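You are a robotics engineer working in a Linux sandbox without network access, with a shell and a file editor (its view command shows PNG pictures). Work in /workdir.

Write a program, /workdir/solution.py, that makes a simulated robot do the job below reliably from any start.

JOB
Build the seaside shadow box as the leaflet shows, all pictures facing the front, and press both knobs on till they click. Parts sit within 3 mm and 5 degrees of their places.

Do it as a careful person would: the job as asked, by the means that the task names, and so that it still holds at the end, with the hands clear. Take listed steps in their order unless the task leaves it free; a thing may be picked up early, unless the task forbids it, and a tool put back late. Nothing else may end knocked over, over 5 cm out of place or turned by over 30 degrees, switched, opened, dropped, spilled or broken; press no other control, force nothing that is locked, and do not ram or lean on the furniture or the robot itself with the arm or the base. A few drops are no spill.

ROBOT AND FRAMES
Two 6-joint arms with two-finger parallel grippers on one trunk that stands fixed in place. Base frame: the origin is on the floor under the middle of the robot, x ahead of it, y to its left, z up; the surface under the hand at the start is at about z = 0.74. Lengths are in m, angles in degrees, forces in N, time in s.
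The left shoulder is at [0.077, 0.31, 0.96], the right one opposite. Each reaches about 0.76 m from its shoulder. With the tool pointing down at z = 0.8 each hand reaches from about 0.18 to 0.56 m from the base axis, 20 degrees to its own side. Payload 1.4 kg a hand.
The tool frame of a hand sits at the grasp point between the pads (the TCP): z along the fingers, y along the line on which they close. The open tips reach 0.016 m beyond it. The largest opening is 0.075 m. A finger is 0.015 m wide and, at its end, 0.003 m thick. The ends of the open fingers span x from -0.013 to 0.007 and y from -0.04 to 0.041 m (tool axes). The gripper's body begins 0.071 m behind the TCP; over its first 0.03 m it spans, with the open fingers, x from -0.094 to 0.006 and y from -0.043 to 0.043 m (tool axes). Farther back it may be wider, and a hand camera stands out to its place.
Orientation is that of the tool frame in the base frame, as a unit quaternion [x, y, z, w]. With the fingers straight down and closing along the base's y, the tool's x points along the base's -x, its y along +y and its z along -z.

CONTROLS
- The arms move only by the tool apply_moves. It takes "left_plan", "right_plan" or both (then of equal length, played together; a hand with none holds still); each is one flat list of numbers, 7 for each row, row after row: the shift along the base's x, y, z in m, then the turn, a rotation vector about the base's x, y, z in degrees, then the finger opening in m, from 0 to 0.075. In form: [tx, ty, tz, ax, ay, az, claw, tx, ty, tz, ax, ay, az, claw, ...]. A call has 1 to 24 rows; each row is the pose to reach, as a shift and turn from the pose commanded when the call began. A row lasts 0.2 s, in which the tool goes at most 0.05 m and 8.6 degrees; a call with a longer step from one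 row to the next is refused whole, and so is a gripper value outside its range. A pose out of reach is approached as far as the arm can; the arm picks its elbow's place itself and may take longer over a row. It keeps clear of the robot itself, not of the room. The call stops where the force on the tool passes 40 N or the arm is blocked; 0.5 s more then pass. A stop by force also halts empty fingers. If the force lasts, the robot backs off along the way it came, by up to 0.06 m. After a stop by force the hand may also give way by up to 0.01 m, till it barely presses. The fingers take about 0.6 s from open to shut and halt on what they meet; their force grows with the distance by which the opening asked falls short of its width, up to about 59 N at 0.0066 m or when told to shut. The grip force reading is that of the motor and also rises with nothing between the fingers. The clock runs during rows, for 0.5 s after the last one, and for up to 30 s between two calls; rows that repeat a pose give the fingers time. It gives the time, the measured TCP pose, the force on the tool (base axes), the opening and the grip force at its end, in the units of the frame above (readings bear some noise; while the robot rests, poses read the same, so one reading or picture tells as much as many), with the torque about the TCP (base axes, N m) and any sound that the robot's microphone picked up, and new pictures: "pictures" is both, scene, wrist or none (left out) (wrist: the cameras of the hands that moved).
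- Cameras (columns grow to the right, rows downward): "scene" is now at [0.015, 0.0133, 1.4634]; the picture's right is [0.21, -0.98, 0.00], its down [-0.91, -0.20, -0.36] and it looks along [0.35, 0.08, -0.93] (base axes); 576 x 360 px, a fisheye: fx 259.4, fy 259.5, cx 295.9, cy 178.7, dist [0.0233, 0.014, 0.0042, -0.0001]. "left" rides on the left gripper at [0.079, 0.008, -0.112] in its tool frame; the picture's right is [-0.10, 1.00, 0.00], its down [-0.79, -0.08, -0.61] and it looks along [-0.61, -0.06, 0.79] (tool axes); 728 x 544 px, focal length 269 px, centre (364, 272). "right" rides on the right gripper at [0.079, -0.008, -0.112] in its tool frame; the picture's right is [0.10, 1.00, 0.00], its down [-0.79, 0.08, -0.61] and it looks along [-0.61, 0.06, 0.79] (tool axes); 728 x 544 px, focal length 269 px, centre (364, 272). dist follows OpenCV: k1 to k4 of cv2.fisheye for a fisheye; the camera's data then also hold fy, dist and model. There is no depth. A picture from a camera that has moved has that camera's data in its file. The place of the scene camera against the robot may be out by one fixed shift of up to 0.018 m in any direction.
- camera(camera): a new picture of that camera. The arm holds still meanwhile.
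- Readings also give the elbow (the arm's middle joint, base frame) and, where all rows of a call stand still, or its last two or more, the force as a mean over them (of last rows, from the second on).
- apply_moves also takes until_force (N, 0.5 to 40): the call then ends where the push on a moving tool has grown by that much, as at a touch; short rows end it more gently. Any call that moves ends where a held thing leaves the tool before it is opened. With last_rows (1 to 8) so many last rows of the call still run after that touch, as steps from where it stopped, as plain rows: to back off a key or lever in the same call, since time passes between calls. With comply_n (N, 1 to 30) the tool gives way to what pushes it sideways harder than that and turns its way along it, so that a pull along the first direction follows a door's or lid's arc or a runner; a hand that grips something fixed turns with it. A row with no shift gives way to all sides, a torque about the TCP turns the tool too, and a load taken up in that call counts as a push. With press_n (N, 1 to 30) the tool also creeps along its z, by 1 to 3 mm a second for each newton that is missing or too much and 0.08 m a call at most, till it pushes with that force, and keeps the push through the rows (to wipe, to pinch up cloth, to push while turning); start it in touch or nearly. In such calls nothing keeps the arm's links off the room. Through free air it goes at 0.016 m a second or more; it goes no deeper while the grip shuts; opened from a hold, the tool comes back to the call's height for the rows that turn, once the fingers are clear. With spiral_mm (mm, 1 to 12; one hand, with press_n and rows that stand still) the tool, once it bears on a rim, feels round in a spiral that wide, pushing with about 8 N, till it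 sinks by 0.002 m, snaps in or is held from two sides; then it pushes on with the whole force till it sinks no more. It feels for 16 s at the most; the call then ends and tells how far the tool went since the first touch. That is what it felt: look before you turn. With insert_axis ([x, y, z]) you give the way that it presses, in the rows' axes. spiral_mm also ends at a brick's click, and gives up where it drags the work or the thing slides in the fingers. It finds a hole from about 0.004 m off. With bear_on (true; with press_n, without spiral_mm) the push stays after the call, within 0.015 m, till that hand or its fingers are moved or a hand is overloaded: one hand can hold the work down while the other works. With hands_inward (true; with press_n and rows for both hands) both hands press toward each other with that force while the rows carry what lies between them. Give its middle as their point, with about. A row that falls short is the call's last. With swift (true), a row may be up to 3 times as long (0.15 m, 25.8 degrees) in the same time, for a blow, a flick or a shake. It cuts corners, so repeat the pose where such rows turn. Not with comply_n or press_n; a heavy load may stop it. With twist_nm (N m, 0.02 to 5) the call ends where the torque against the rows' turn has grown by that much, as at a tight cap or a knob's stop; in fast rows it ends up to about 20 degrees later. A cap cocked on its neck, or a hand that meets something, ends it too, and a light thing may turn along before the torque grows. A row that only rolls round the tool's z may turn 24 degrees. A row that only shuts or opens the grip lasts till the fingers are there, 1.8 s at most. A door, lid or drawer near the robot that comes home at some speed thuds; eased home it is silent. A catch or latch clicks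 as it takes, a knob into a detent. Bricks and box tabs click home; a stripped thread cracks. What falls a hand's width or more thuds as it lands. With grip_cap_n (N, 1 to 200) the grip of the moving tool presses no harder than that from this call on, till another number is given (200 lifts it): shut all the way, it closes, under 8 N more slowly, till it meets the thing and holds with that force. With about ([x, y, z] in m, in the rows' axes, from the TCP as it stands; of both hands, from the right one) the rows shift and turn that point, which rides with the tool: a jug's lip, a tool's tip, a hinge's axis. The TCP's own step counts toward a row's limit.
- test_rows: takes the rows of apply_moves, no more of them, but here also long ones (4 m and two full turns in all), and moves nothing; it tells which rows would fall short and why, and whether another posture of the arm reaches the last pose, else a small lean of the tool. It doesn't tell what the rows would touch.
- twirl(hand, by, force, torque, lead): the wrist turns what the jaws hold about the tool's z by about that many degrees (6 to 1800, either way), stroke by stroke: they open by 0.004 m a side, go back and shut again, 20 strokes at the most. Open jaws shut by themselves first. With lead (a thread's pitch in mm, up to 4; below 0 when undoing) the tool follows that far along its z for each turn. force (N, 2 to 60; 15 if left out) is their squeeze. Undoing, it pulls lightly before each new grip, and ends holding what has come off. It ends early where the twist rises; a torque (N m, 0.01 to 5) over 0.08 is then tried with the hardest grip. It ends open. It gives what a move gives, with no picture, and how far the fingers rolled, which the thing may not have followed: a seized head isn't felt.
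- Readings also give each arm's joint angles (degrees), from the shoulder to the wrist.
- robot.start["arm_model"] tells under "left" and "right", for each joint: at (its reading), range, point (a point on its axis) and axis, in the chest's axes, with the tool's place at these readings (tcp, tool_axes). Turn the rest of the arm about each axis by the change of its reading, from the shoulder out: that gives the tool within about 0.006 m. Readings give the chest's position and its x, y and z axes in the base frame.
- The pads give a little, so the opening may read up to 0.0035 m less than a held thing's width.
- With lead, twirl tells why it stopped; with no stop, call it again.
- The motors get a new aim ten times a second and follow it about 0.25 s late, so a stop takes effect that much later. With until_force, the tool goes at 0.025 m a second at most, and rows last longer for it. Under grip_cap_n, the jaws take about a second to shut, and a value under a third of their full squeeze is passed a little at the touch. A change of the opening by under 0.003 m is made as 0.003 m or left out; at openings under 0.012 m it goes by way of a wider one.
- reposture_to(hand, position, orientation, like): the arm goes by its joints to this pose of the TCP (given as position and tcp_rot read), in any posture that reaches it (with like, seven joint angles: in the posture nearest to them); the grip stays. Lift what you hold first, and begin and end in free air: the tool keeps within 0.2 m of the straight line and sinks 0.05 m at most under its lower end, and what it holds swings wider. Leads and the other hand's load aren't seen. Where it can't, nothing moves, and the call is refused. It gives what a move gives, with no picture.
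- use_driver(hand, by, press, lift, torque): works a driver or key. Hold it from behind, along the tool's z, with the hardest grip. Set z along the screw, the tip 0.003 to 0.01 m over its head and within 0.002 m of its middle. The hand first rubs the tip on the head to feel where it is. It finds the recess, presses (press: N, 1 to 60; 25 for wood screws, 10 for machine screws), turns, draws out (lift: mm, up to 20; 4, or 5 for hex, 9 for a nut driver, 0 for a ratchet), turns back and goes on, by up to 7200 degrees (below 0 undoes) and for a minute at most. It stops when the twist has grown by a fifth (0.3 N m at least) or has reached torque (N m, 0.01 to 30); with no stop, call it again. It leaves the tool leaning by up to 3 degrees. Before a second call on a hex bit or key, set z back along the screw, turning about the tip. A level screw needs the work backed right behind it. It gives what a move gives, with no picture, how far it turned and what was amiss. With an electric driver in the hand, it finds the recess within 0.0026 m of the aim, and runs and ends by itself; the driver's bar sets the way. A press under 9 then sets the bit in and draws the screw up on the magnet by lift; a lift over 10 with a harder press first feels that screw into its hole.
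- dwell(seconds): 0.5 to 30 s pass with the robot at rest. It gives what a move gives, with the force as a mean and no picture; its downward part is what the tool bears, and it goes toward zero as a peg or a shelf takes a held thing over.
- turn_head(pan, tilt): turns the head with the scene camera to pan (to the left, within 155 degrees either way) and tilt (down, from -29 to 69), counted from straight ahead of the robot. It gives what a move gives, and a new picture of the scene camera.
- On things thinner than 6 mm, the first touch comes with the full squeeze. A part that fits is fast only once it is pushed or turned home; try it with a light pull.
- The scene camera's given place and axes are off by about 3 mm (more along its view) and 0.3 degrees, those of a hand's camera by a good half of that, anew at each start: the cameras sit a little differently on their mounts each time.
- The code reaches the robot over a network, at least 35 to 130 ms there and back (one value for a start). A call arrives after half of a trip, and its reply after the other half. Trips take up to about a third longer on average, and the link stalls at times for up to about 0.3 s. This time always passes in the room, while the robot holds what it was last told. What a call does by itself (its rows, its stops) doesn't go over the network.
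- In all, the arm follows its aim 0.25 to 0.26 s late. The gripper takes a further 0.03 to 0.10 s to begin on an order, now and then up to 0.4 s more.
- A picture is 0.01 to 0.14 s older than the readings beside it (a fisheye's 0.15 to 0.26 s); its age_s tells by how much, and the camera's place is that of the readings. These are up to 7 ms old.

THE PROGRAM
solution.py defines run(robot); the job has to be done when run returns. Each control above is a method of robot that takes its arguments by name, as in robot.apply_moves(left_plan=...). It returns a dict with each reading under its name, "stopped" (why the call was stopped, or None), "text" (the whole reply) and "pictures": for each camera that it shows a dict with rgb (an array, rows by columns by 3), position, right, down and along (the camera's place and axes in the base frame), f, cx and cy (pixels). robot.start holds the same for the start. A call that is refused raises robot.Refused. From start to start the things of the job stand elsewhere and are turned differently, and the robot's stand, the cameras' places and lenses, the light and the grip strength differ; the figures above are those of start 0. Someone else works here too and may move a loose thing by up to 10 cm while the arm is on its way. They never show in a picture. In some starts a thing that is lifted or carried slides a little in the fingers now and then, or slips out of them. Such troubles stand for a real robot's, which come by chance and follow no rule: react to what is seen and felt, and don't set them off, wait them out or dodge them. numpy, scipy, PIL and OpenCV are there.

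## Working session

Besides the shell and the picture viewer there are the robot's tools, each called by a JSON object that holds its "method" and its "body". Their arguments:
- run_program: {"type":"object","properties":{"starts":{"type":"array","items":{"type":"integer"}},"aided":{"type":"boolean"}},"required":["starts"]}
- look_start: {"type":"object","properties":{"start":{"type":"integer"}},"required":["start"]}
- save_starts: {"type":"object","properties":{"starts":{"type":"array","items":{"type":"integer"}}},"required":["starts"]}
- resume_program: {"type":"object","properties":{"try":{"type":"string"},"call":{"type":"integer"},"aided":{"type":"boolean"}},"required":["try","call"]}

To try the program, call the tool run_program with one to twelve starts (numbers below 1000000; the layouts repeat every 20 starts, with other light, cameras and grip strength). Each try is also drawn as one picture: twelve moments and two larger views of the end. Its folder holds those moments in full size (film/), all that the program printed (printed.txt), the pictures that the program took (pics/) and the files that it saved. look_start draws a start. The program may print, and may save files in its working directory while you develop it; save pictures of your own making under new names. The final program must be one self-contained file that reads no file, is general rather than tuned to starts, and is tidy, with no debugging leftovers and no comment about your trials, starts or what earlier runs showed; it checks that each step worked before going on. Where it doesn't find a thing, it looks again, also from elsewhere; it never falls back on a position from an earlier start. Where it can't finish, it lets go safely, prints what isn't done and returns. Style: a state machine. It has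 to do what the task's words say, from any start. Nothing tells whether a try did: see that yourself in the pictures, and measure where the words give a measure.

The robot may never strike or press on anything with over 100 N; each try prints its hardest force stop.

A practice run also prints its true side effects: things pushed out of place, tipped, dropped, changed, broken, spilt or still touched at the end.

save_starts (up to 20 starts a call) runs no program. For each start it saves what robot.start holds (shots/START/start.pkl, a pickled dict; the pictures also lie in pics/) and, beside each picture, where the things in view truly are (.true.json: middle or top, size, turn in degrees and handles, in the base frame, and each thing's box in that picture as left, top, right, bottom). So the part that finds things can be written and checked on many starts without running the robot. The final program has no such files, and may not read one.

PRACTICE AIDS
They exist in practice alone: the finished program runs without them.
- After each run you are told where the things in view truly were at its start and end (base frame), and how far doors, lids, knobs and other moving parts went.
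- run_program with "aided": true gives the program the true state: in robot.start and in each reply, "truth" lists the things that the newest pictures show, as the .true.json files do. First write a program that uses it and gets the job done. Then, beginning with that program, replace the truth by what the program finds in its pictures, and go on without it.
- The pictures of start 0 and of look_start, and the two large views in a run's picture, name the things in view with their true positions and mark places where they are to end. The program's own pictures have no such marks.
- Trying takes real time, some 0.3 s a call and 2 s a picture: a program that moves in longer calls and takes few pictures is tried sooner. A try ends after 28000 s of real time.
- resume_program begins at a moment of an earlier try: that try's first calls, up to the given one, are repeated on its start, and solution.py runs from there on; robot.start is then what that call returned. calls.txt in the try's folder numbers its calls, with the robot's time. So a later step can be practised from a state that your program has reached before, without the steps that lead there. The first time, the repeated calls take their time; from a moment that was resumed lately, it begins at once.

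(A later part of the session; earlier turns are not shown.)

```bash
cd /workdir; cat src/70_plan.py
```

```text
# ---------------------------------------------------------------------------
# Planning: grips, where the box should stand, and how to drag it there
# ---------------------------------------------------------------------------
TABLE = Mesh().block((100, 1200), (-900, 900), (640, TABLE_Z / MM), TABLE_COLOUR), np.eye(4)
DECK_EDGE = 0.165  # the trunk's deck overhangs the table up to here
TRUNK = (Mesh().block((-100, DECK_EDGE / MM), (-480, 480), (795, 862), CHARCOAL)
         .block((-60, 50), (-50, 50), (860, 1500), CHARCOAL).block((0, 120), (240, 360), (860, 1020), CHARCOAL)
         .block((0, 120), (-360, -240), (860, 1020), CHARCOAL), np.eye(4))
NEIGHBOURS = Mesh().block((190, 500), (-140, 200), (0, 110), WHITE)
WIDE_GAP, PICK_GAP, RELEASE_GAP, BRUSH, RUN_UP = 24 * MM, 18 * MM, 8.5 * MM, 3 * MM, 45 * MM


def strain(clearance, spare, least=2.0):
    """The cost of a pose with so much clearance and so many degrees to spare; infinite if they are too few."""
    feasible = (np.asarray(clearance) > 1.5 * MM) & (spare > least)
    return np.where(feasible, 0.012 / np.maximum(clearance, MM) + 20 / np.maximum(spare, 1), np.inf)


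def level_poses(x, y, yaw):
    """Poses on the table for arrays of places and headings."""
    x, y, yaw = np.broadcast_arrays(x, y, yaw)
    poses = np.zeros(x.shape + (4, 4))
    poses[..., :3, :3] = spins(np.array([0, 0, 1.0]), np.radians(yaw))
    poses[..., 3] = np.stack([x, y, np.full(x.shape, TABLE_Z), np.ones(x.shape)], -1)
    return poses


def levelled(T):
    return level_poses(T[0, 3], T[1, 3], heading(T))


def with_load(part, held):
    """Probes of the hand and of a part that it holds at a pose."""
    return np.vstack([hand_probes(part.girth()), np.c_[apply(held, part.skin[:, :3]), part.skin[:, 3]]])


def way_in(part, tool, obstacles, held):
    """The clearance on the way down to a tool pose that seats a part, and the height at which that way starts."""
    probes, hand = with_load(part, held), hand_probes(part.thickness + RELEASE_GAP)
    height = part.entry + 0.014
    while height < 0.14 and obstacles.clearance(shift(z=height) @ tool, probes) < 0.014:
        height += 0.007
    return min(obstacles.clearance(shift(z=z) @ tool, hand) for z in np.arange(0, height, 0.02)), height


def apart(first, second):
    """The least gap between two sets of balls."""
    return (np.linalg.norm(first[:, None, :3] - second[:, :3], axis=2) - first[:, 3:] - second[:, 3]).min()


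def camera_ring():
    """Poses all round the origin from which a hand's camera sees it clear of the fingers, and how awkward each is."""
    inward = pose(matrix=np.array([[0, 0, -1], [-1, 0, 0], [0, 1, 0.0]]))
    places = [turn("z", azimuth) @ turn("y", -elevation) @ shift(x=distance) @ inward for azimuth in range(0, 360, 15)
              for elevation in (25, 35, 45, 55, 65, 77) for distance in (0.22, 0.27, 0.32, 0.39)]
    aims = list(itertools.product((0, 30, -30, 60, -60), (0, 27, -27)))
    turned = [turn("z", roll) @ turn("y", pan) @ turn("x", -13 if pan else -19) for roll, pan in aims]
    costs = np.tile(np.abs(aims) @ (1 / 150, 1 / 60), len(places))
    return (np.array(places)[:, None] @ turned).reshape(-1, 4, 4), costs


RING, RING_COSTS = camera_ring()
MID_AIR = np.array([shift(x, 0, z) @ turn("z", azimuth) @ turn("y", lean) @ turn("z", roll - azimuth) @ DOWN
                    for x in (0.33, 0.4, 0.47) for z in (0.92, 0.98) for lean in (15, 35, 55, 75)
                    for azimuth in range(0, 360, 30) for roll in range(0, 360, 20)])
LEANINGS = np.array([turn("z", azimuth) @ turn("y", lean) @ turn("z", roll) @ DOWN
                     for azimuth in range(0, 360, 20) for lean in range(0, 66, 5) for roll in range(0, 360, 90)])


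class Floor:
    """How far each place on the table is from the things that stand on it."""
    CELL, CORNER = 0.004, np.array([0.0, -0.9])

    def __init__(self, items, front):
        free = np.ones((450, 250), np.uint8)
        for mesh, T in items:
            corners = (apply(T, mesh.packed().corners)[:, :2] - self.CORNER) / self.CELL
            cv2.fillConvexPoly(free, cv2.convexHull(np.rint(corners).astype(np.int32)), 0)
        free[:, :int(front / self.CELL)] = 0
        inside = cv2.distanceTransform(1 - free, cv2.DIST_L2, 5)
        self.field = (cv2.distanceTransform(free, cv2.DIST_L2, 5) - inside) * self.CELL

    def clearance(self, thing, poses):
        """The gap round the thing's footprint at each pose."""
        ring = thing.mesh.footprint()[:, :2]
        outline = np.vstack([np.linspace(a, b, 10, endpoint=False) for a, b in zip(ring, np.roll(ring, 1, 0))])
        points = outline @ np.swapaxes(poses[..., :2, :2], -1, -2) + poses[..., None, :2, 3]
        cells = np.clip(np.rint((points - self.CORNER) / self.CELL).astype(int), 0, (249, 449))
        return self.field[cells[..., 1], cells[..., 0]].min(-1)


class Planner:
    """Chooses poses that are within reach and clear of the room."""

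    def __init__(self, kit, arms):
        self.kit, self.arms, self.seatings, self.homes = kit, arms, {}, {}

    def other(self, arm):
        return next(other for other in self.arms.values() if other is not arm)

    def obstacles(self, arm=None, without=()):
        """What a hand has to keep clear of; with an arm given, the other arm too."""
        items = [thing.item() for thing in self.kit.things() if thing not in without] + [TABLE, TRUNK]
        if self.homes:
            items.append((NEIGHBOURS, self.homes[self.kit.boards["right"]]))
        if arm:
            items += self.other(arm).items() + self.other(arm).links()
        return Obstacles(items)

    def front(self):
        """How near to the robot the box may come: the table's edge lies a little before the boards."""
        return max(0.18, np.mean([apply(home, (0, -0.14, 0))[0] for home in self.homes.values()]) - 0.055)

    def floor(self, mover):
        riders = self.kit.with_riders(mover)
        items = [thing.item() for thing in self.kit.things() if thing not in riders]
        return Floor(items, self.front() if mover is self.kit.box else 0)

    def opening(self, part, tool, lift):
        """The opening that leaves the most room on both sides of the fingers, on their way up from a part."""
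        obstacles = self.obstacles(without=[part])

        def tightness(extra):
            hand = hand_probes(part.thickness + extra)
            outside = min(obstacles.clearance(shift(z=z) @ tool, hand) for z in np.linspace(0, lift, 4))
            return 2 / extra + 1 / max(outside, 0.1 * MM)

        return part.thickness + min((RELEASE_GAP, 12 * MM, PICK_GAP, WIDE_GAP), key=tightness)

    def pick_options(self, part, least=2.0, move=np.eye(4), grips=None, side=None):
        """For each grip, the cost of taking the part (moved, if a move is given), the grip to use, and the lift."""
        arm, obstacles, options = self.arms[side or part.side], self.obstacles(without=[part]), []
        if part.parent is arm.tool:
            return [(0.0, inverse(part.local), 0.0)]
        shut, narrow, wide = (hand_probes(part.thickness + extra) for extra in (0, RELEASE_GAP, PICK_GAP))

        def cost_of(tools, spare):
            """Where there is little room the fingers open less, and beside a loose part they may brush a thing."""
            inner = obstacles.clearance(tools[0], shut)
            room = min(inner, *(obstacles.clearance(tool, wide) for tool in tools))
            if room > 6 * MM:
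                return strain(room, spare)
            room = min(inner, *(obstacles.clearance(tool, narrow) for tool in tools))
            return min(2 + strain(room, spare), 12 + strain(room + BRUSH * (part.parent is None), spare))

        usable = {option[0] for option in self.seating(part)} if grips is None else range(len(grips))
        for number, (grip, awkward) in enumerate(grips or part.grips):
            lift = part.lift(grip)
            best = np.inf, grip, lift
            for turned in part.turns * (number in usable):
                tools = [shift(z=z) @ part.pose() @ turned @ grip for z in (0, lift / 2, lift)]
                spare = arm.solve(move @ tools)[1].min()
                if spare > least:
                    best = min(best, (awkward + cost_of(tools, spare), turned @ grip, lift), key=by_first)
            options.append(best)
        return options

    def pick_costs(self, part, least=2.0, move=np.eye(4)):
        return np.array([cost for cost, _, _ in self.pick_options(part, least, move)])

    def seating(self, part, as_held=True):
        """For each grip and turn of the part: its number, the tool's poses in the box (down and up), and the clearance.

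        A part in the hand has just the one grip, which may brush what is round it.
        """
        held = as_held and part.parent is self.arms[part.side].tool
        if held or part not in self.seatings:
            earlier = self.kit.parts[:self.kit.parts.index(part)]
            obstacles = Obstacles([(self.kit.box.mesh, np.eye(4))] + [(other.mesh, other.seat) for other in earlier])
            grips, options = [inverse(part.local)] if held else [grip for grip, _ in part.grips], []
            for (number, grip), turned in itertools.product(enumerate(grips), part.turns):
                tool = part.seat @ turned @ grip
                clearance, height = way_in(part, tool, obstacles, inverse(grip))
                if clearance + BRUSH * held > 1.5 * MM:
                    options.append((number, np.array([tool, shift(z=height) @ tool]), clearance + BRUSH * held))
            if held:
                return options
            self.seatings[part] = options
        return self.seatings[part]

    def build_costs(self, part, picks, boxes, least):
        """The cost of building the part in, for each grip (rows) and each pose of the box (columns).

        Every way of seating it is tried for the last pose, only the best ones for the rest.
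        """
        costs = np.full((len(picks), len(boxes)), np.inf)
        options = sorted(self.seating(part), key=lambda option: picks[option[0]] + 0.012 / option[2])
        least = np.broadcast_to(least, len(boxes))
        for rank, (number, tools, clearance) in enumerate(options):
            if np.isfinite(picks[number]):
                some = slice(0 if rank < 48 else -1, None)
                spare = self.arms[part.side].solve(boxes[some, None] @ tools)[1].min(1)
                cost = picks[number] + strain(clearance, spare, least[some])
                costs[number, some] = np.minimum(costs[number, some], cost)
        return costs

    def seat_option(self, part, held, brush=0.0):
        """The cost, the seat in the box and the height to start from, for a part held at a pose in the hand."""
        arm, obstacles, best = self.arms[part.side], self.obstacles(without=[part]), (np.inf, part.seat, 0)
        for turned in part.turns:
            tool = self.kit.box.pose() @ part.seat @ turned @ inverse(held)
            if arm.solve(tool)[1] > 1:
                clearance, height = way_in(part, tool, obstacles, held)
                cost = strain(clearance + brush, arm.solve([tool, shift(z=height) @ tool])[1].min(), 1)
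                best = min(best, (cost, part.seat @ turned, height), key=by_first)
        return best

    def grip_for(self, part):
        """The best (grip, lift) with which the part can be both taken and built in as things stand, or None."""
        options = self.pick_options(part)
        costs = self.build_costs(part, [cost for cost, _, _ in options], self.kit.box.pose()[None], 3)[:, 0]
        for brush, number in itertools.product((0, BRUSH), np.argsort(costs)[:min(np.isfinite(costs).sum(), 16)]):
            _, grip, lift = options[number]
            if np.isfinite(self.seat_option(part, inverse(grip), brush)[0]):
                return grip, lift
        return None

    def salvage(self, part):
        """How to take up a fallen part: the arm, the Hold and the opening. Or None.

        It is best if the part ends up with the arm on the side of its board.
        """
        obstacles, found, knob = self.obstacles(without=[part]), [], part in self.kit.knobs
        usual = [part.grips[number] for number in {option[0] for option in self.seating(part)}]
        holds = [Hold(turned @ grip, awkward) for grip, awkward in usual for turned in part.turns] + part.holds
        tools = part.pose() @ [hold.onset for hold in holds]
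        lifted = np.array([shift(z=RUN_UP + hold.droop * part.height) for hold in holds]) @ tools
        ways = np.stack([tools, tools @ shift(z=-RUN_UP / 2), tools @ shift(z=-RUN_UP), lifted], 1)
        for arm in self.arms.values():
            spare, own = arm.solve(ways)[1].min(1), part.board is self.kit.boards[arm.side]
            for k in np.flatnonzero((spare > 3) & (tools[:, 2, 2] < 0)):
                hold, width, options = holds[k], holds[k].clasp or part.thickness, []
                inner = obstacles.clearance(ways[k, 0], hand_probes(width))
                for play in (6 * MM, 9 * MM, 14 * MM, 20 * MM) * int(inner > -BRUSH):
                    opening = min(width + hold.slack + play, arm.WIDEST)
                    clearance = min(inner, *(obstacles.clearance(T, hand_probes(opening)) for T in ways[k, :3]))
                    cost = strain(clearance + BRUSH, spare[k]) + 0.03 / (opening - width - hold.slack)
                    options.append((cost + hold.awkward + 3 * (own == bool(hold.clasp and not knob)), opening))
                cost, opening = min(options, default=(np.inf, 0))
                found += [(cost, arm, hold, opening, ways[k, 2])] * int(np.isfinite(cost))
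        sequels = [self.meeting] * (not knob) + [self.perch] * (not part.upright)
        for sequel, (_, arm, hold, opening, start) in itertools.product(sequels, sorted(found, key=by_first)[:30]):
            if not hold.clasp or sequel(part, arm, inverse(hold.grip), hold.clasp) is not None:
                if any(arm.routes(start, self.obstacles(), hand_probes(opening))):
                    return arm, hold, opening
        return None

    def meeting(self, part, giver, held, width):
        """Where a part can be passed over in the air: the giver's tool pose and the taker's grip. Or None."""
        taker, grips, hand = self.other(giver), {}, hand_probes(part.thickness + WIDE_GAP)
        giving = Obstacles(hand_items(inverse(held), width) + hand_items(inverse(held), width + WIDE_GAP / 2))
        for (number, tools, seating), k in itertools.product(self.seating(part, False), range(len(part.turns))):
            grip, awkward = part.turns[k] @ part.grips[number][0], part.grips[number][1]
            clearance = min(giving.clearance(grip @ shift(z=-back), hand) for back in (0, 0.03, 0.06))
            if clearance > 5 * MM:
                seated = strain(seating, taker.solve(self.kit.box.pose() @ tools)[1].min(), 3)
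                if np.isfinite(seated) or part.upright or taker.side == "right":
                    option = awkward + 0.04 / clearance + min(seated, 15), grip
                    grips[number, k] = min(grips.get((number, k), option), option, key=by_first)
        middle = np.mean([home[1, 3] for home in self.homes.values()])
        places = shift(y=middle / 2) @ MID_AIR @ held
        angles, spare = giver.solve(places @ inverse(held))
        places, angles, spare = places[spare > 10], angles[spare > 10], spare[spare > 10]
        obstacles, loaded = self.obstacles(without=[part]), with_load(part, held)
        for _, grip in sorted(grips.values(), key=by_first)[:12]:
            ways = places[:, None] @ [grip, grip @ shift(z=-2 * RUN_UP)]
            others, least = taker.solve(ways)
            least = np.minimum(least.min(1), spare)
            for k in np.argsort(-least)[:min((least > 10).sum(), 40)]:
                balls, tool = giver.balls(angles[k]), places[k] @ inverse(held)
                gaps = [obstacles.clearance(tool, loaded), *(obstacles.clearance(T, hand) for T in ways[k])]
                near, far = (taker.balls(joints) for joints in others[k])
                bodies = apart(balls[balls[:, 3] > 0], near[near[:, 3] > 0])
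                if min(gaps) > 0.03 and apart(balls, far) > 0.05 and bodies > 0.02:
                    return tool, grip
        return None

    def perch(self, part, arm, held, width):
        """The tool pose that sets a held part down in an open place, as near to upright as can be. Or None.

        Should a knob drop onto its side there, it can at least be had in a better hold next time.
        """
        obstacles, knob, found = self.obstacles(without=[part]), part in self.kit.knobs, []
        probes = np.vstack([with_load(part, held), hand_probes(width + 12 * MM)])
        turned = LEANINGS @ pose(matrix=held[:3, :3]) @ shift(*-part.middle)
        turned[:, 2, 3] -= (turned[:, 2, :3] @ part.mesh.corners.T).min(1) + turned[:, 2, 3]
        tilts = np.degrees(np.arccos(np.clip(turned[:, 2, 2], -1, 1)))
        for board, x, y in itertools.product(self.kit.boards.values(), (-0.03, -0.07, 0.01, 0.08, -0.19, 0.19), (0, 1)):
            spot = apply(board.pose(), (x, 0.05 * y - 0.06, 0))
            place = shift(*spot[:2], self.kit.level(spot) + (0 if knob else HOLDER_DEPTH * MM))
            if obstacles.clearance(place, np.array([[0, 0, 0.035, 0]])) > 0.034 and spot[0] > DECK_EDGE + 0.07:
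                tools = place @ turned @ inverse(held)
                ways = np.stack([tools, shift(z=0.03) @ tools, tools @ shift(z=-RUN_UP)], 1)
                costs = tilts / 5 + strain(1, arm.solve(ways)[1].min(1), 4) + 3 * (not self.kit.lies_on(part.board, spot))
                found += [(cost, tool) for cost, tool in zip(costs, tools) if np.isfinite(cost)]
        tools = (tool for _, tool in sorted(found, key=by_first)[:3000])
        return next((tool for tool in tools if obstacles.clearance(shift(z=2 * MM) @ tool, probes) > 1.5 * MM), None)

    def box_goal(self, parts, inertia=None):
        """A new pose of the box at which as many as can be of the next parts go in with ease, or None.

        With inertia the present pose competes too, by that much cheaper, and None is given if it wins.
        """
        box, here = self.kit.box, self.kit.box.pose()
        middle = np.mean([home[1, 3] for home in self.homes.values()])
        x, y, yaw = (values.ravel() for values in np.meshgrid(
            self.front() + np.arange(0.07, 0.27, 0.01), middle + np.arange(-0.16, 0.17, 0.02), np.arange(0, 360, 7.5)))
        boxes = level_poses(x, y, yaw)
        room, behind = self.floor(box).clearance(box, boxes), Floor([self.kit.leaflet.item()], 0).clearance(box, boxes)
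        effort = np.abs(wrap(yaw - heading(here))) / 60 + 8 * np.hypot(x - here[0, 3], y - here[1, 3])
        free = (room > 0.012) & (behind > 0.035) & (effort > 0.1)
        boxes, total = boxes[free], (effort + 0.06 / np.clip(room, MM, 0.05))[free]
        least = np.full(len(boxes), 4.5)
        if inertia is not None:
            boxes, total, least = np.vstack([boxes, [here]]), np.r_[total, -inertia], np.r_[least, 3]
        for part in parts:
            picks = self.pick_costs(part)
            if np.isinf(picks.min()):
                picks = [3 * awkward for _, awkward in part.grips]
            costs = self.build_costs(part, picks, boxes, least).min(0)
            served = np.isfinite(costs)
            if not served.any():
                if part is parts[0]:
                    return None
                break
            boxes, total, least = boxes[served], (total + 0.4 * costs)[served], least[served]
        goal = boxes[total.argmin()]
        return None if np.array_equal(goal, here) else goal

    def board_goal(self, board, parts):
        """The nearest pose of a board at which its next part, and if can be the rest, are in easy reach; or None."""
        parts = [part for part in parts if part is parts[0] or part.parent is board]
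        room = 0.1 + apply(inverse(self.homes[board]), board.pose()[:3, 3])[1]
        if self.kit.lies_on(board, parts[0].pose()[:3, 3]):
            for wanted, least, pull in itertools.product((parts, parts[:1]), (11, 7), np.arange(0.02, room, 0.01)):
                goal = board.pose() @ shift(y=-pull)
                move = goal @ inverse(board.pose())
                if all(np.isfinite(self.pick_costs(part, least, move).min()) for part in wanted):
                    return goal
        return None

    def track(self, thing, goal):
        """Level poses along which the thing slides to a goal with room around it."""
        start, floor = thing.pose(), self.floor(thing)
        a, b, arc = start[:2, 3], goal[:2, 3], wrap(heading(goal) - heading(start))
        offsets = np.stack(np.meshgrid(*[np.arange(-0.12, 0.121, 0.02)] * 2), -1).reshape(-1, 2)
        vias, shares, best = (a + b) / 2 + offsets, np.linspace(0, 3, 37), (np.inf, None)
        ends = floor.clearance(thing, np.array([start, goal]))
        needed = np.minimum(0.025, np.minimum(ends[0] + 0.015 * shares, ends[1] + 0.015 * shares[::-1]) - 0.004)
        pull = np.interp(shares, range(4), (0, 1, 1, 0))[:, None]
        places = np.where(shares[:, None] < 1.5, a, b) * (1 - pull) + vias[:, None] * pull
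        for first, second in ((0.5, 0.5), (0.25, 0.75), (0, 1), (0, 0.5), (0.5, 1), (0, 0), (1, 1)):
            yaws = heading(start) + arc * np.interp(shares, range(4), (0, first, second, 1))
            poses = level_poses(places[..., 0], places[..., 1], yaws)
            costs = (np.linalg.norm(vias - a, axis=1) + np.linalg.norm(vias - b, axis=1) + 0.1 * np.hypot(*offsets.T)
                     + 20 * np.maximum(needed - floor.clearance(thing, poses), 0).max(1))
            best = min(best, (costs.min(), poses[costs.argmin()]), key=by_first)
        return best[1]

    def haul(self, thing, track):
        """How to drag a thing along as much of a track as can be: arm, grip, thickness, and number of poses."""
        free = [arm for arm in self.arms.values() if arm.opening > 0]
        riders = self.kit.with_riders(thing)
        holds = [(place, thickness, None, 0) for place, thickness in self.kit.handles[thing]]
        holds += [(part.local @ at(x, 0, 70), part.thickness, part, 4) for part in riders[1:]
                  if part.depth == HOLDER_DEPTH * MM for x in (0, 22, -22)]
        if self.kit.lid in riders and thing is self.kit.box:
            holds.append((self.kit.lid.local @ at(0, 0, 15), self.kit.lid.thickness, self.kit.lid, 8))
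        room, best = self.obstacles(without=riders), (np.inf, None)
        for place, thickness, rider, extra in holds:
            own = Obstacles([other.item() for other in riders if other is not rider])
            hand = hand_probes(thickness + PICK_GAP)
            for (grip, awkward), arm in itertools.product(grips_at(place, leans=(0, 20, -20)), free):
                angles, spare = arm.solve(track @ grip)
                spare = np.minimum.accumulate(np.minimum(spare, arm.solve(shift(z=0.035) @ track @ grip)[1]))
                smooth = np.cumprod(np.abs(np.diff(angles, axis=0, prepend=angles[:1])).max(1) < 60) > 0
                count = int(((spare > 3) & smooth).sum())
                if count > 3 and 2 * (len(track) - count) < best[0]:
                    clearance = min([own.clearance(shift(z=z) @ thing.pose() @ grip, hand) for z in (0, 0.02)]
                                    + [room.clearance(T @ grip, hand) - 0.004 for T in track[:count:4]])
                    cost = 2 * (len(track) - count) + extra + awkward + strain(clearance, spare[count - 1])
                    best = min(best, (cost, (arm, grip, thickness, count)), key=by_first)
        return best[1]

    def viewpoints(self, arm, point, costs, company):
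        """Tool poses, the best first, from which a hand's camera sees a point and its arm keeps off some balls.

        costs tells how much each place of the camera's ring is disliked.
        """
        tools = shift(*point) @ RING @ inverse(arm.camera.local)
        angles, spare = arm.solve(tools)
        costs = np.where(spare > 6, costs + RING_COSTS + 4 / np.maximum(spare, 6), np.inf)
        sights = point + np.linspace(0.2, 0.9, 8)[:, None, None] * RING[:, :3, 3]
        hidden = Obstacles([TRUNK]).distances(sights.reshape(-1, 3)).min(0).reshape(len(sights), -1).min(0) < 0.025
        costs, obstacles, hand, used = costs + 3 * hidden, self.obstacles(), hand_probes(arm.opening), set()
        for k in np.argsort(costs)[:np.isfinite(costs).sum()]:
            place = tuple(RING[k, :3, 3].round(3))
            if place not in used and obstacles.clearance(tools[k], hand) > 0.035:
                if apart(arm.balls(angles[k]), company) > 0.06:
                    used.add(place)
                    yield tools[k]

    def overlooks(self, arm, place, distance=0.32, steepness=0.9, dislikes=0):
        """Tool poses for a look down on a place, from about a distance and a sine of elevation."""
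        distances, other = np.linalg.norm(RING[:, :3, 3], axis=1), self.other(arm)
        costs = dislikes + np.abs(distances - distance) / 0.05 + np.abs(RING[:, 2, 3] / distances - steepness) / 0.1
        return self.viewpoints(arm, np.add(place, (0, 0, 0.03)), costs, other.balls(other.joints.angles))

    def lookouts(self, arm, holder, part, seated):
        """Tool poses, the best first, from which a free hand's camera sees the face of a plate in the other hand.

        It is to be seen where it is, and also with the holder's tool at the pose that seats it.
        """
        tools = holder.pose(), seated
        company = np.vstack([holder.balls(angles) for angles in holder.solve(tools)[0]])
        scenery = [thing.item() for thing in self.kit.things() if thing is not part] + holder.links() + [TRUNK]
        point = np.mean([apply(tool @ part.local, (0, 0, part.height / 2)) for tool in tools], 0)
        places = RING[:, :3, 3]
        facing = -places @ part.pose()[:3, 1] / (places ** 2).sum(1)
        costs = -2 * np.maximum(facing, -0.8 * facing) - 4 * np.minimum(arm.outward * places[:, 1], 0.05)

        def merit(tool):
            camera, areas = tool @ arm.camera.local, []
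            for held in tools:
                items = [(part.mesh, held @ part.local), *hand_items(held, holder.width), *hand_items(tool, arm.width)]
                areas.append((render(items + scenery, camera, arm.lens.scaled(0.4), 1)[1] == 0).sum())
            return np.sqrt(areas).sum() * (1 if (camera[:3, 3] - point) @ part.pose()[:3, 1] < 0 else 0.85)

        found = [(merit(tool), tool) for tool in itertools.islice(self.viewpoints(arm, point, costs, company), 8)]
        if apart(arm.balls(arm.joints.angles), company) > 0.05:
            found.append((1.18 * merit(arm.pose()), arm.pose()))
        return [tool for merit, tool in sorted(found, key=lambda pair: -pair[0]) if merit > 0]
```

```bash
cd /workdir; cat src/80_job.py
```

```text
# ---------------------------------------------------------------------------
# The job, as a state machine: each state does one step and returns the next
# ---------------------------------------------------------------------------
class Job(Crew):
    """Builds the parts in, one after the other."""
    PECKS = ((0, 0), (0, 0), (0, 1.2), (0, -1.2), (2, 0), (-2, 0))
    MOST_STATES, MOST_TROUBLES, MOST_PINCHES = 60, 5, 5

    def __init__(self, robot):
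        super().__init__(robot)
        self.todo, self.borrowed, self.eyes, self.pinched, self.gone = list(self.kit.parts), {}, [], [], []
        self.states = self.troubles = self.misses = self.clicks = self.shifts = 0
        self.part = self.grip = self.lift = self.fitting = self.mover = self.goal = None
        self.stand, self.shaken = np.eye(4), False

    def run(self):
        state = self.survey
        while state is not None:
            self.states += 1
            try:
                state = state()
            except (Trouble, self.robot.Refused) as trouble:
                print(f"Trouble: {trouble}.")
                self.troubles += 1
                state = self.recover if self.troubles <= self.MOST_TROUBLES + 2 else self.give_up

    def spent(self):
        """Whether the present part has taken too many steps, or has given too much trouble."""
        return self.states > self.MOST_STATES or self.troubles > self.MOST_TROUBLES

    def clicked(self):
        """Whether a click has been heard since the present part was brought to the box."""
        return self.fitting.arm.clicks > self.clicks

    def leaning(self, most=1.8 * MM):
        """The finished cutouts that lean in their sockets, so that their tops are off by more than a distance."""
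        return [part for part in self.kit.cutouts if part not in self.todo and part.sway() > most]

    def pinches(self):
        """The ways in which a hand can get at a leaning cutout, each as cost, grip, lift, cutout and side."""
        return [(*option, part, side) for part in self.leaning() if self.pinched.count(part) < self.MOST_PINCHES
                for side in self.arms for option in self.plan.pick_options(part, grips=part.crowns, side=side)
                if np.isfinite(option[0])]

    def survey(self):
        """Finds everything with the scene camera; what stays hidden is sought with the hands' cameras."""
        kit = self.kit
        self.park(*self.arms.values())
        known = [thing for thing in kit.things() if thing.parent is None and thing is not kit.leaflet]
        for view in self.views():
            if known:
                for thing in known:
                    self.belief.loosen(thing, flat(2, 0.1 if thing in kit.knobs else 1))
                matches = self.study(view, known[0])
                kit.unknown += [thing for thing in known if not witnessed(matches, thing).seen]
                known = []
            kit.seek_unknown(view)
            if all(thing in kit.fallen() for thing in kit.unknown):
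                return self.choose if self.plan.homes else self.calibrate
        if not self.plan.homes or any(thing not in kit.parts for thing in kit.unknown):
            raise Trouble("not in sight: " + ", ".join(thing.name for thing in kit.unknown))
        for part in kit.unknown:
            kit.lose(part)
        return self.choose

    def calibrate(self):
        """Each hand looks at its board and at the box, which tells how its joints are off."""
        boards = self.kit.boards
        for arm in reversed(self.arms.values()):
            self.park(self.other(arm))
            for thing in (boards[arm.side], self.kit.box):
                if self.visit(arm, self.plan.overlooks(arm, thing.pose()[:3, 3])):
                    self.find_fingers(arm, self.sight(arm, thing))
        self.plan.homes = {board: board.pose() for board in boards.values()}
        return self.choose

    def choose(self):
        """Decides what has to be done before the next part can be built in."""
        if self.held():
            part = self.held()
            if part.clasp:
                return self.give_up if self.spent() else self.set_down if part in self.kit.knobs else self.hand_over
            fits = np.isfinite(self.plan.seat_option(part, part.local, BRUSH)[0])
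            slid = not within(inverse(part.local), self.grip, 0.012, 8)
            if self.spent() or self.misses > 1 or (slid and not fits):
                return self.put_back
            return self.carry if fits else self.make_way
        if self.spent():
            return self.give_up
        if not self.todo:
            return self.tidy
        if self.todo[0].fallen:
            return self.rummage if self.todo[0] in self.kit.unknown else self.retrieve
        if self.pinches():
            return self.straighten
        if self.shifts < 5 and not within(self.kit.box.pose(), self.stand, 0.015, 8):
            return self.arrange
        if self.shaken and self.todo[0] in (self.kit.parts[len(self.kit.cutouts)], self.kit.lid):
            return self.review
        return self.prepare

    def arrange(self):
        """Sends the box to where all the remaining parts can be built in, unless it stands well enough."""
        box = self.kit.box
        inertia = 3 + 2 * self.shifts + len(self.kit.with_riders(box))
        self.stand, self.mover, self.goal = box.pose(), box, self.plan.box_goal(self.todo, inertia)
        if self.goal is None:
            return self.choose
        self.shifts += 1
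        return self.drag

    def prepare(self):
        """Chooses the grip for the next part. Its board is drawn nearer first if it is hard to reach."""
        part = self.part = self.todo[0]
        if np.isinf(self.plan.pick_costs(part, 6.5).min()):
            self.mover, self.goal = part.board, self.plan.board_goal(part.board, self.todo)
            if self.goal is not None:
                return self.drag
            if np.isinf(self.plan.pick_costs(part).min()):
                raise Trouble(f"the {part.name} cannot be reached")
        choice = self.plan.grip_for(part)
        if choice is None:
            return self.make_way
        self.grip, self.lift = choice
        return self.pick

    def make_way(self):
        """Sends the box to another place, since the next part cannot be built in where it stands."""
        self.mover, self.goal = self.kit.box, self.plan.box_goal(self.todo)
        if self.goal is not None:
            return self.drag
        if self.held():
            return self.put_back
        raise Trouble(f"there is no place for the box at which the {self.todo[0].name} goes in")

    def drag(self):
        """Slides the box or a board over the table toward its goal."""
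        thing, belief = self.mover, self.belief
        passengers = [part for part in self.kit.loose() if self.kit.lies_on(thing, part.pose()[:3, 3])]
        if thing is self.kit.box:
            self.shaken, self.stand = True, np.eye(4)
        else:
            self.borrowed.setdefault(thing, thing.pose())
        with belief.riding(passengers, thing):
            haul = self.plan.haul(thing, self.plan.track(thing, self.goal))
            if haul is None:
                raise Trouble(f"the {thing.name} cannot be gripped")
            arm, grip, thickness, count = haul
            self.park(self.other(arm))
            if not self.take_hold(arm, thing, grip, (0, 0, 0.035), thickness, thickness + PICK_GAP):
                return self.choose
            track, held = self.plan.track(thing, self.goal)[:count], inverse(thing.pose()) @ arm.pose()
            try:
                arm.tow(track, held, thing.mesh.footprint())
            finally:
                belief.put(thing, None, levelled(arm.pose() @ inverse(held)), flat(6, 4))
        arm.jaws(thickness + PICK_GAP)
        arm.rise(0.035)
        self.sight(arm, thing)
        return self.choose

    def pick(self):
        """Takes a part and lifts it clear, also of the deck. One that already stands in its seat is only set right."""
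        part, kit = self.part, self.kit
        arm, base = self.arms[part.side], part.parent
        opening = self.plan.opening(part, part.pose() @ self.grip, self.lift)
        if not self.take_hold(arm, part, self.grip, (0, 0, self.lift), part.thickness, opening):
            return self.choose
        forward = max(DECK_EDGE + 0.02 - apply(part.pose(), part.skin[:, :3])[:, 0].min(), 0) * (base is None)
        if base is None:
            part.holder = inverse(part.board.pose()) @ shift(x=forward) @ part.pose()
        if base is kit.box:
            seat = min((part.seat @ turned for turned in part.turns), key=lambda T: gap(T, part.local)[1])
            self.fitting, self.eyes = Fitting(arm, part, base, seat, part.entry, self.lift), [arm]
        self.todo, self.misses = [part] + [other for other in self.todo if other is not part], 0
        self.take_in(arm, part, self.grip)
        if base is kit.box:
            return self.insert
        arm.glide([shift(x, 0, part.depth + z) @ arm.pose() for x, z in ((0, 0.012), (forward, 0.018))], pace=0.004)
        self.belief.loosen(part.board, flat(1, 0.5))
        self.check_grip(arm, part)
        return self.choose

    def rummage(self):
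        """Looks for a dropped part from one side after another, until two pictures agree on how it lies.

        If the top frame or a knob is not found so, it is sought all over the table once more.
        """
        part, kit, ring = self.todo[0], self.kit, RING[:, :3, 3]
        hunt, own, distance = Hunt(kit, part), self.arms[part.side], 0.22 if part in kit.knobs else 0.3
        dislikes = -10 * part.upright * np.abs(ring @ turn("z", heading(part.pose()))[:3, 1])
        for arm in [own] * 4 + [self.other(own)] * 2:
            self.park(self.other(arm))
            if self.visit(arm, self.plan.overlooks(arm, hunt.place, distance, 0.85, dislikes)):
                dislikes = dislikes + 4 * np.exp(-((hunt.place + ring - arm.camera.pose()[:3, 3]) ** 2).sum(1) / 0.02)
                place = hunt.take(self.look(arm, kit.nearest(hunt.place))[0])
                if place is not None:
                    kit.regain(part, place)
                    if kit.stands(part):
                        part.side, at_home = "right", kit.lies_on(part.board, place[:3, 3])
                        part.fallen = not at_home and np.isinf(self.plan.pick_costs(part).min())
                    return self.choose
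        part.fallen = part.upright
        raise Trouble(f"the dropped {part.name} is not in sight")

    def retrieve(self):
        """Takes up a fallen part, in a makeshift hold if it cannot be had in the usual one."""
        part = self.todo[0]
        choice = self.plan.salvage(part)
        if choice is None:
            raise Trouble(f"the fallen {part.name} cannot be gripped")
        arm, hold, opening = choice
        way = -RUN_UP * (part.pose() @ hold.onset)[:3, 2]
        if self.take_hold(arm, part, hold.onset, way, hold.clasp or part.thickness, opening, hold.slack):
            part.clasp, self.grip, self.lift, self.misses = hold.clasp, hold.grip, part.lift(hold.grip), 0
            part.local = part.local @ hold.onset @ inverse(hold.grip)
            self.take_in(arm, part, hold.grip)
            arm.rise(RUN_UP + hold.droop * part.height, pace=0.004)
            self.check_grip(arm, part)
        return self.choose

    def hand_over(self):
        """Passes a part from its makeshift hold to the other hand, which takes it in the usual way."""
        part = self.held()
        giver, taker = self.arms[part.side], self.other(self.arms[part.side])
        self.park(taker)
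        self.loosen_in_hand(part, 1, 3)
        self.spot(self.snap(giver), part)
        meeting = self.plan.meeting(part, giver, part.local, part.clasp)
        if meeting is None:
            return self.set_down
        tool, self.grip = meeting
        self.travel(giver, tool)
        self.check_grip(giver, part)
        self.travel(taker, part.pose() @ self.grip @ shift(z=-2 * RUN_UP), part.thickness + WIDE_GAP)
        for back in (RUN_UP, 0):
            taker.glide([part.pose() @ self.grip @ shift(z=-back)], pace=0.006)
            self.face_off(giver, taker)
            taker.settle(part.pose() @ self.grip @ shift(z=-back), PINCH, sigmas(1, 1), 5)
        taker.jaws(0.0)
        leaver = giver if taker.holds(part.thickness) else taker
        opening = (part.clasp if leaver is giver else part.thickness) + WIDE_GAP / 2
        if leaver is giver:
            part.clasp, self.lift = None, part.lift(self.grip)
            self.take_in(taker, part, self.grip)
        leaver.jaws(opening)
        leaver.glide([leaver.pose() @ shift(z=-RUN_UP)], pace=0.006)
        self.check_grip(self.other(leaver), part)
        return self.choose

    def set_down(self):
        """Sets the held part down in an open place. The hand leans so that a knob or the top frame ends upright."""
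        part = self.held()
        arm = self.arms[part.side]
        tool = self.plan.perch(part, arm, part.local, part.girth())
        if tool is None:
            raise Trouble(f"there is no place to set the {part.name} down")
        self.travel(arm, shift(z=0.03) @ tool)
        self.look(arm, self.kit.nearest(tool[:3, 3]))
        self.check_grip(arm, part)
        arm.glide([shift(z=4 * MM) @ tool], pace=0.005)
        arm.settle(shift(z=MM) @ tool, PINCH, sigmas((4, 4, 1), 3), 3)
        self.let_go(arm)
        self.kit.lose(part)
        arm.glide([arm.pose() @ shift(z=-RUN_UP)], pace=0.006)
        return self.choose

    def check_grip(self, arm, part):
        if not arm.holds(part.girth()):
            raise Trouble(f"the {part.name} has slipped out of the fingers")

    def carry(self):
        """Brings the part above its seat."""
        part = self.held()
        arm = self.arms[part.side]
        self.clicks = arm.clicks
        _, seat, hover = self.plan.seat_option(part, part.local, BRUSH)
        fitting = self.fitting = Fitting(arm, part, self.kit.box, seat, part.entry, hover)
        heights = np.arange(hover, (PIN_TOP + 14) * MM - seat[2, 3], 0.005)
        fitting.hover = max([z for z in heights if arm.solve(fitting.aim(z))[1] > 6], default=hover)
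        if self.hover_over(fitting) and np.isfinite(self.plan.seat_option(part, part.local, BRUSH)[0]):
            return self.insert
        return self.choose

    def put_back(self):
        """Brings the part above the place from which it was taken."""
        part = self.held()
        self.fitting = Fitting(self.arms[part.side], part, part.board, part.holder, part.depth, part.depth + 0.03)
        if self.fitting.arm.solve([self.fitting.aim(0), self.fitting.aim(self.fitting.hover)])[1].min() < 0:
            return self.set_down
        return self.insert if self.hover_over(self.fitting) or self.hover_over(self.fitting) else self.give_up

    def hover_over(self, fitting):
        """Takes the part to where its way down starts and sees how it is held. Tells whether that place still holds."""
        arm, part = fitting.arm, fitting.part
        aimed = fitting.aim(fitting.hover)
        self.travel(arm, shift(z=0.004) @ aimed)
        self.check_grip(arm, part)
        self.sight(arm, fitting.base)
        if not within(fitting.aim(fitting.hover), aimed, 0.015, 6):
            return False
        aside = 0.3 if part in self.kit.knobs else 1.5
        self.loosen_in_hand(part, (aside, 0.05, aside), (0.3, 4, 0.1))
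        self.belief.loosen(part, sigmas((0, 0, 4), 0))
        self.eyes = [self.other(arm), arm]
        if not (part.upright and self.post_watcher(fitting)):
            self.eyes = [arm]
            self.park(self.other(arm))
            if self.check(fitting, self.eyes)[0].missing and not part.upright:
                self.loosen_in_hand(part, (aside, 0.05, aside), (0.3, 14, 0.1))
                if self.check(fitting, self.eyes)[0].missing and fitting.base is self.kit.box:
                    self.misses += 1
                    raise Trouble(f"the {part.name} is not seen in the fingers")
        return within(fitting.aim(fitting.hover), aimed, 0.015, 6)

    def insert(self):
        """Lines the part up just above its socket, grooves or pins, and lowers it home."""
        fitting = self.fitting
        arm, part = fitting.arm, fitting.part
        for offset in self.PECKS:
            if not fitting.engaged():
                fitting.approach()
                for _ in range(3):
                    arm.settle(fitting.aim(fitting.entry + 5 * MM), fitting.foot(), sigmas((2, 2, 2.5), 1.5), 3)
                    error = fitting.errors()
                    self.check_grip(arm, part)
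                    self.check(fitting, self.eyes)
                    if np.abs(fitting.errors() - error).max() < 3 * MM:
                        break
                fitting.enter(offset)
            fitting.lower(offset)
            self.check_grip(arm, part)
            laid_down = fitting.base is not self.kit.box and not part.upright
            if (fitting.guided() or laid_down) and fitting.height() < 0.02:
                return self.release
            self.belief.loosen(fitting.base, flat(1, 0.5))
            self.loosen_in_hand(part, (0.5, 0.1, 0.5), (0.7, 1.5, 0.2))
            self.check(fitting, self.eyes)
            if fitting.seated():
                return self.press if part in self.kit.knobs and fitting.base is self.kit.box else self.release
        if fitting.engaged():
            return self.release
        self.misses += 1
        raise Trouble(f"the {part.name} does not go in")

    def press(self):
        """Presses the held knob on. Without a click it is let go only if it is well down on its pin."""
        fitting = self.fitting
        self.bear_down(fitting.arm.pose(), fitting.foot())
        if not self.clicked() and fitting.height() > 2.5 * MM:
            fitting.approach()
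            self.misses += 1
            raise Trouble(f"the {fitting.part.name} has not gone onto its pin")
        return self.release

    def poke(self):
        """Presses a knob that has not clicked yet with the closed fingertips."""
        arm, knob = self.fitting.arm, self.fitting.part
        hand = pose(matrix=arm.pose()[:3, :3]) @ shift(*-PINCH)

        def above(height):
            return shift(*apply(knob.pose(), (0, 0, knob.height + height))) @ hand

        arm.jaws(0.0)
        for height in (7 * MM, 3 * MM):
            self.check(self.fitting, [arm])
            arm.settle(above(height), PINCH, sigmas(1, 1.5), 4)
        self.bear_down(above(0), PINCH)
        arm.rise(0.02, pace=0.006)
        arm.jaws(knob.thickness + PICK_GAP)
        if not self.clicked():
            raise Trouble(f"the {knob.name} does not click")
        return self.inspect

    def bear_down(self, goal, point):
        """Presses harder and harder until there is a click."""
        arm = self.fitting.arm
        for newtons in (3, 8, 13, 18, 22, 26):
            if not self.clicked():
                arm.push(goal, point, newtons)
        arm.push(goal, point, 1)
        arm.relax()

    def release(self):
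        """Lets go of the part and draws back. A cutout is first stood upright, with the strain taken off it."""
        fitting = self.fitting
        arm, part, height = fitting.arm, fitting.part, max(fitting.height(), 0)
        lift = max(self.lift, fitting.hover if fitting.entry < 0.02 else 0)
        if part in self.kit.cutouts:
            fitting.square()
            arm.relax()
            self.check(fitting, [arm])
            if not fitting.engaged():
                raise Trouble(f"the {part.name} is not in its slot")
            fitting.square()
        opening, upright = self.plan.opening(part, arm.pose(), lift), inverse(fitting.base.pose()) @ fitting.aim(height)
        top_heavy = part in self.kit.cutouts and part.height > 0.05
        for _ in range(self.MOST_PINCHES):
            if top_heavy:
                fitting.cage(upright)
            arm.jaws(opening)
            self.belief.put(part, fitting.base, shift(z=height / 2) @ fitting.seat,
                            sigmas((0.5, 0.5, 1.5 + height / MM / 2), (1.5, 1, 0.7)))
            self.belief.loosen(fitting.base, flat(1, 0.5))
            if not (top_heavy and self.check(fitting, [arm])[0].seen and part.sway() > 1.8 * MM):
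                break
        self.shaken = True
        arm.rise(lift, pace=0.006)
        return self.inspect

    def inspect(self):
        """Checks that the part sits in its place."""
        fitting, kit = self.fitting, self.kit
        part = fitting.part
        if part in kit.knobs and self.clicked():
            return self.tick_off(fitting.seat)
        matches = self.check(fitting, self.eyes)
        if any(match.missing for match in matches) and not any(match.clear for match in matches):
            self.belief.loosen(part, sigmas((1, 1, 10), (2, 3, 1)))
            if not any(match.seen for match in self.check(fitting, self.eyes)):
                if part in kit.knobs:
                    kit.lose(part)
                raise Trouble(f"the {part.name} is not seen in its place")
        if fitting.base is not kit.box:
            if not part.upright:
                self.belief.attach(part, None)
            return self.choose
        if part in kit.knobs and fitting.engaged():
            return self.poke
        lean = np.degrees(rotation_vector(inverse(fitting.seat) @ part.local)[0]) if part in kit.cutouts else 0
        standing = fitting.seat @ turn("x", np.clip(lean, -5, 5))
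        if not within(part.local, standing, 2.5 * MM, 4):
            raise Trouble(f"the {part.name} does not sit right")
        return self.tick_off(standing)

    def tick_off(self, place):
        """The present part is done; it has this pose in the box."""
        self.belief.put(self.fitting.part, self.kit.box, place, IN_SLOT)
        self.todo.remove(self.fitting.part)
        self.states = self.troubles = 0
        return self.choose

    def review(self):
        """Looks down into the box to see which cutouts lean or are gone. The box's place is then weighed anew."""
        arm, box = self.arms[self.todo[0].side], self.kit.box
        self.shaken, self.stand = False, np.eye(4)
        self.park(self.other(arm))
        if self.visit(arm, self.plan.overlooks(arm, box.pose()[:3, 3], 0.24, 1.0)):
            view = self.sight(arm, box)
            self.gone = [cutout for cutout in self.kit.cutouts if self.fit_lean(view, cutout) is None]
        return self.choose

    def straighten(self):
        """Chooses a hand and a grip with which to stand a leaning cutout upright again."""
        _, self.grip, self.lift, self.part, self.part.side = min(self.pinches(), key=by_first)
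        self.pinched.append(self.part)
        return self.pick

    def tidy(self):
        """Pushes back a board that was pulled far from its place, and draws the hands away."""
        for board, home in self.borrowed.items():
            if gap(board.pose(), home)[0] > 0.035:
                self.mover, self.goal = board, home
                return self.drag
        self.park(*self.arms.values())
        flaws = [f"Not done: the {part.name} still leans in its socket." for part in self.leaning(4 * MM)]
        flaws += [f"Not done: the {part.name} was not seen in its socket any more." for part in self.gone]
        print("\n".join(flaws) or "The shadow box is built, and both knobs have clicked.")

    def recover(self):
        """Gets the hands clear after a step went wrong, so that the table can be looked over anew."""
        for arm in self.arms.values():
            part = self.load(arm)
            arm.jaws(arm.opening)
            if part and arm.holds(part.girth()):
                if self.fitting and self.fitting.part is part and self.fitting.engaged():
                    return self.give_up if self.spent() else self.insert
            else:
                self.let_go(arm)
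                if part:
                    self.kit.lose(part)
            self.back_off(arm)
        for part in self.kit.loose():
            if part.fallen or (self.troubles > 1 and self.plan.homes and part in self.todo[:1]):
                self.kit.lose(part)
        return self.choose if self.spent() else self.survey

    def give_up(self):
        """Sets down what is held, draws the hands away, and tells what is not done."""
        with contextlib.suppress(Trouble, self.robot.Refused):
            if self.held() and not (self.fitting and self.fitting.part is self.held() and self.fitting.engaged()):
                self.set_down()
        for arm in self.free_first(self.arms.values()) * 2:
            with contextlib.suppress(Trouble, self.robot.Refused):
                if self.load(arm):
                    self.creep(arm, -0.005, lambda clearance: clearance < 4 * MM)
                self.let_go(arm)
                self.back_off(arm)
                self.park(arm)
        print("Not done: " + (", ".join(part.name for part in self.todo) or "pushing the board back") + ".")


def run(robot):
    Job(robot).run()
```

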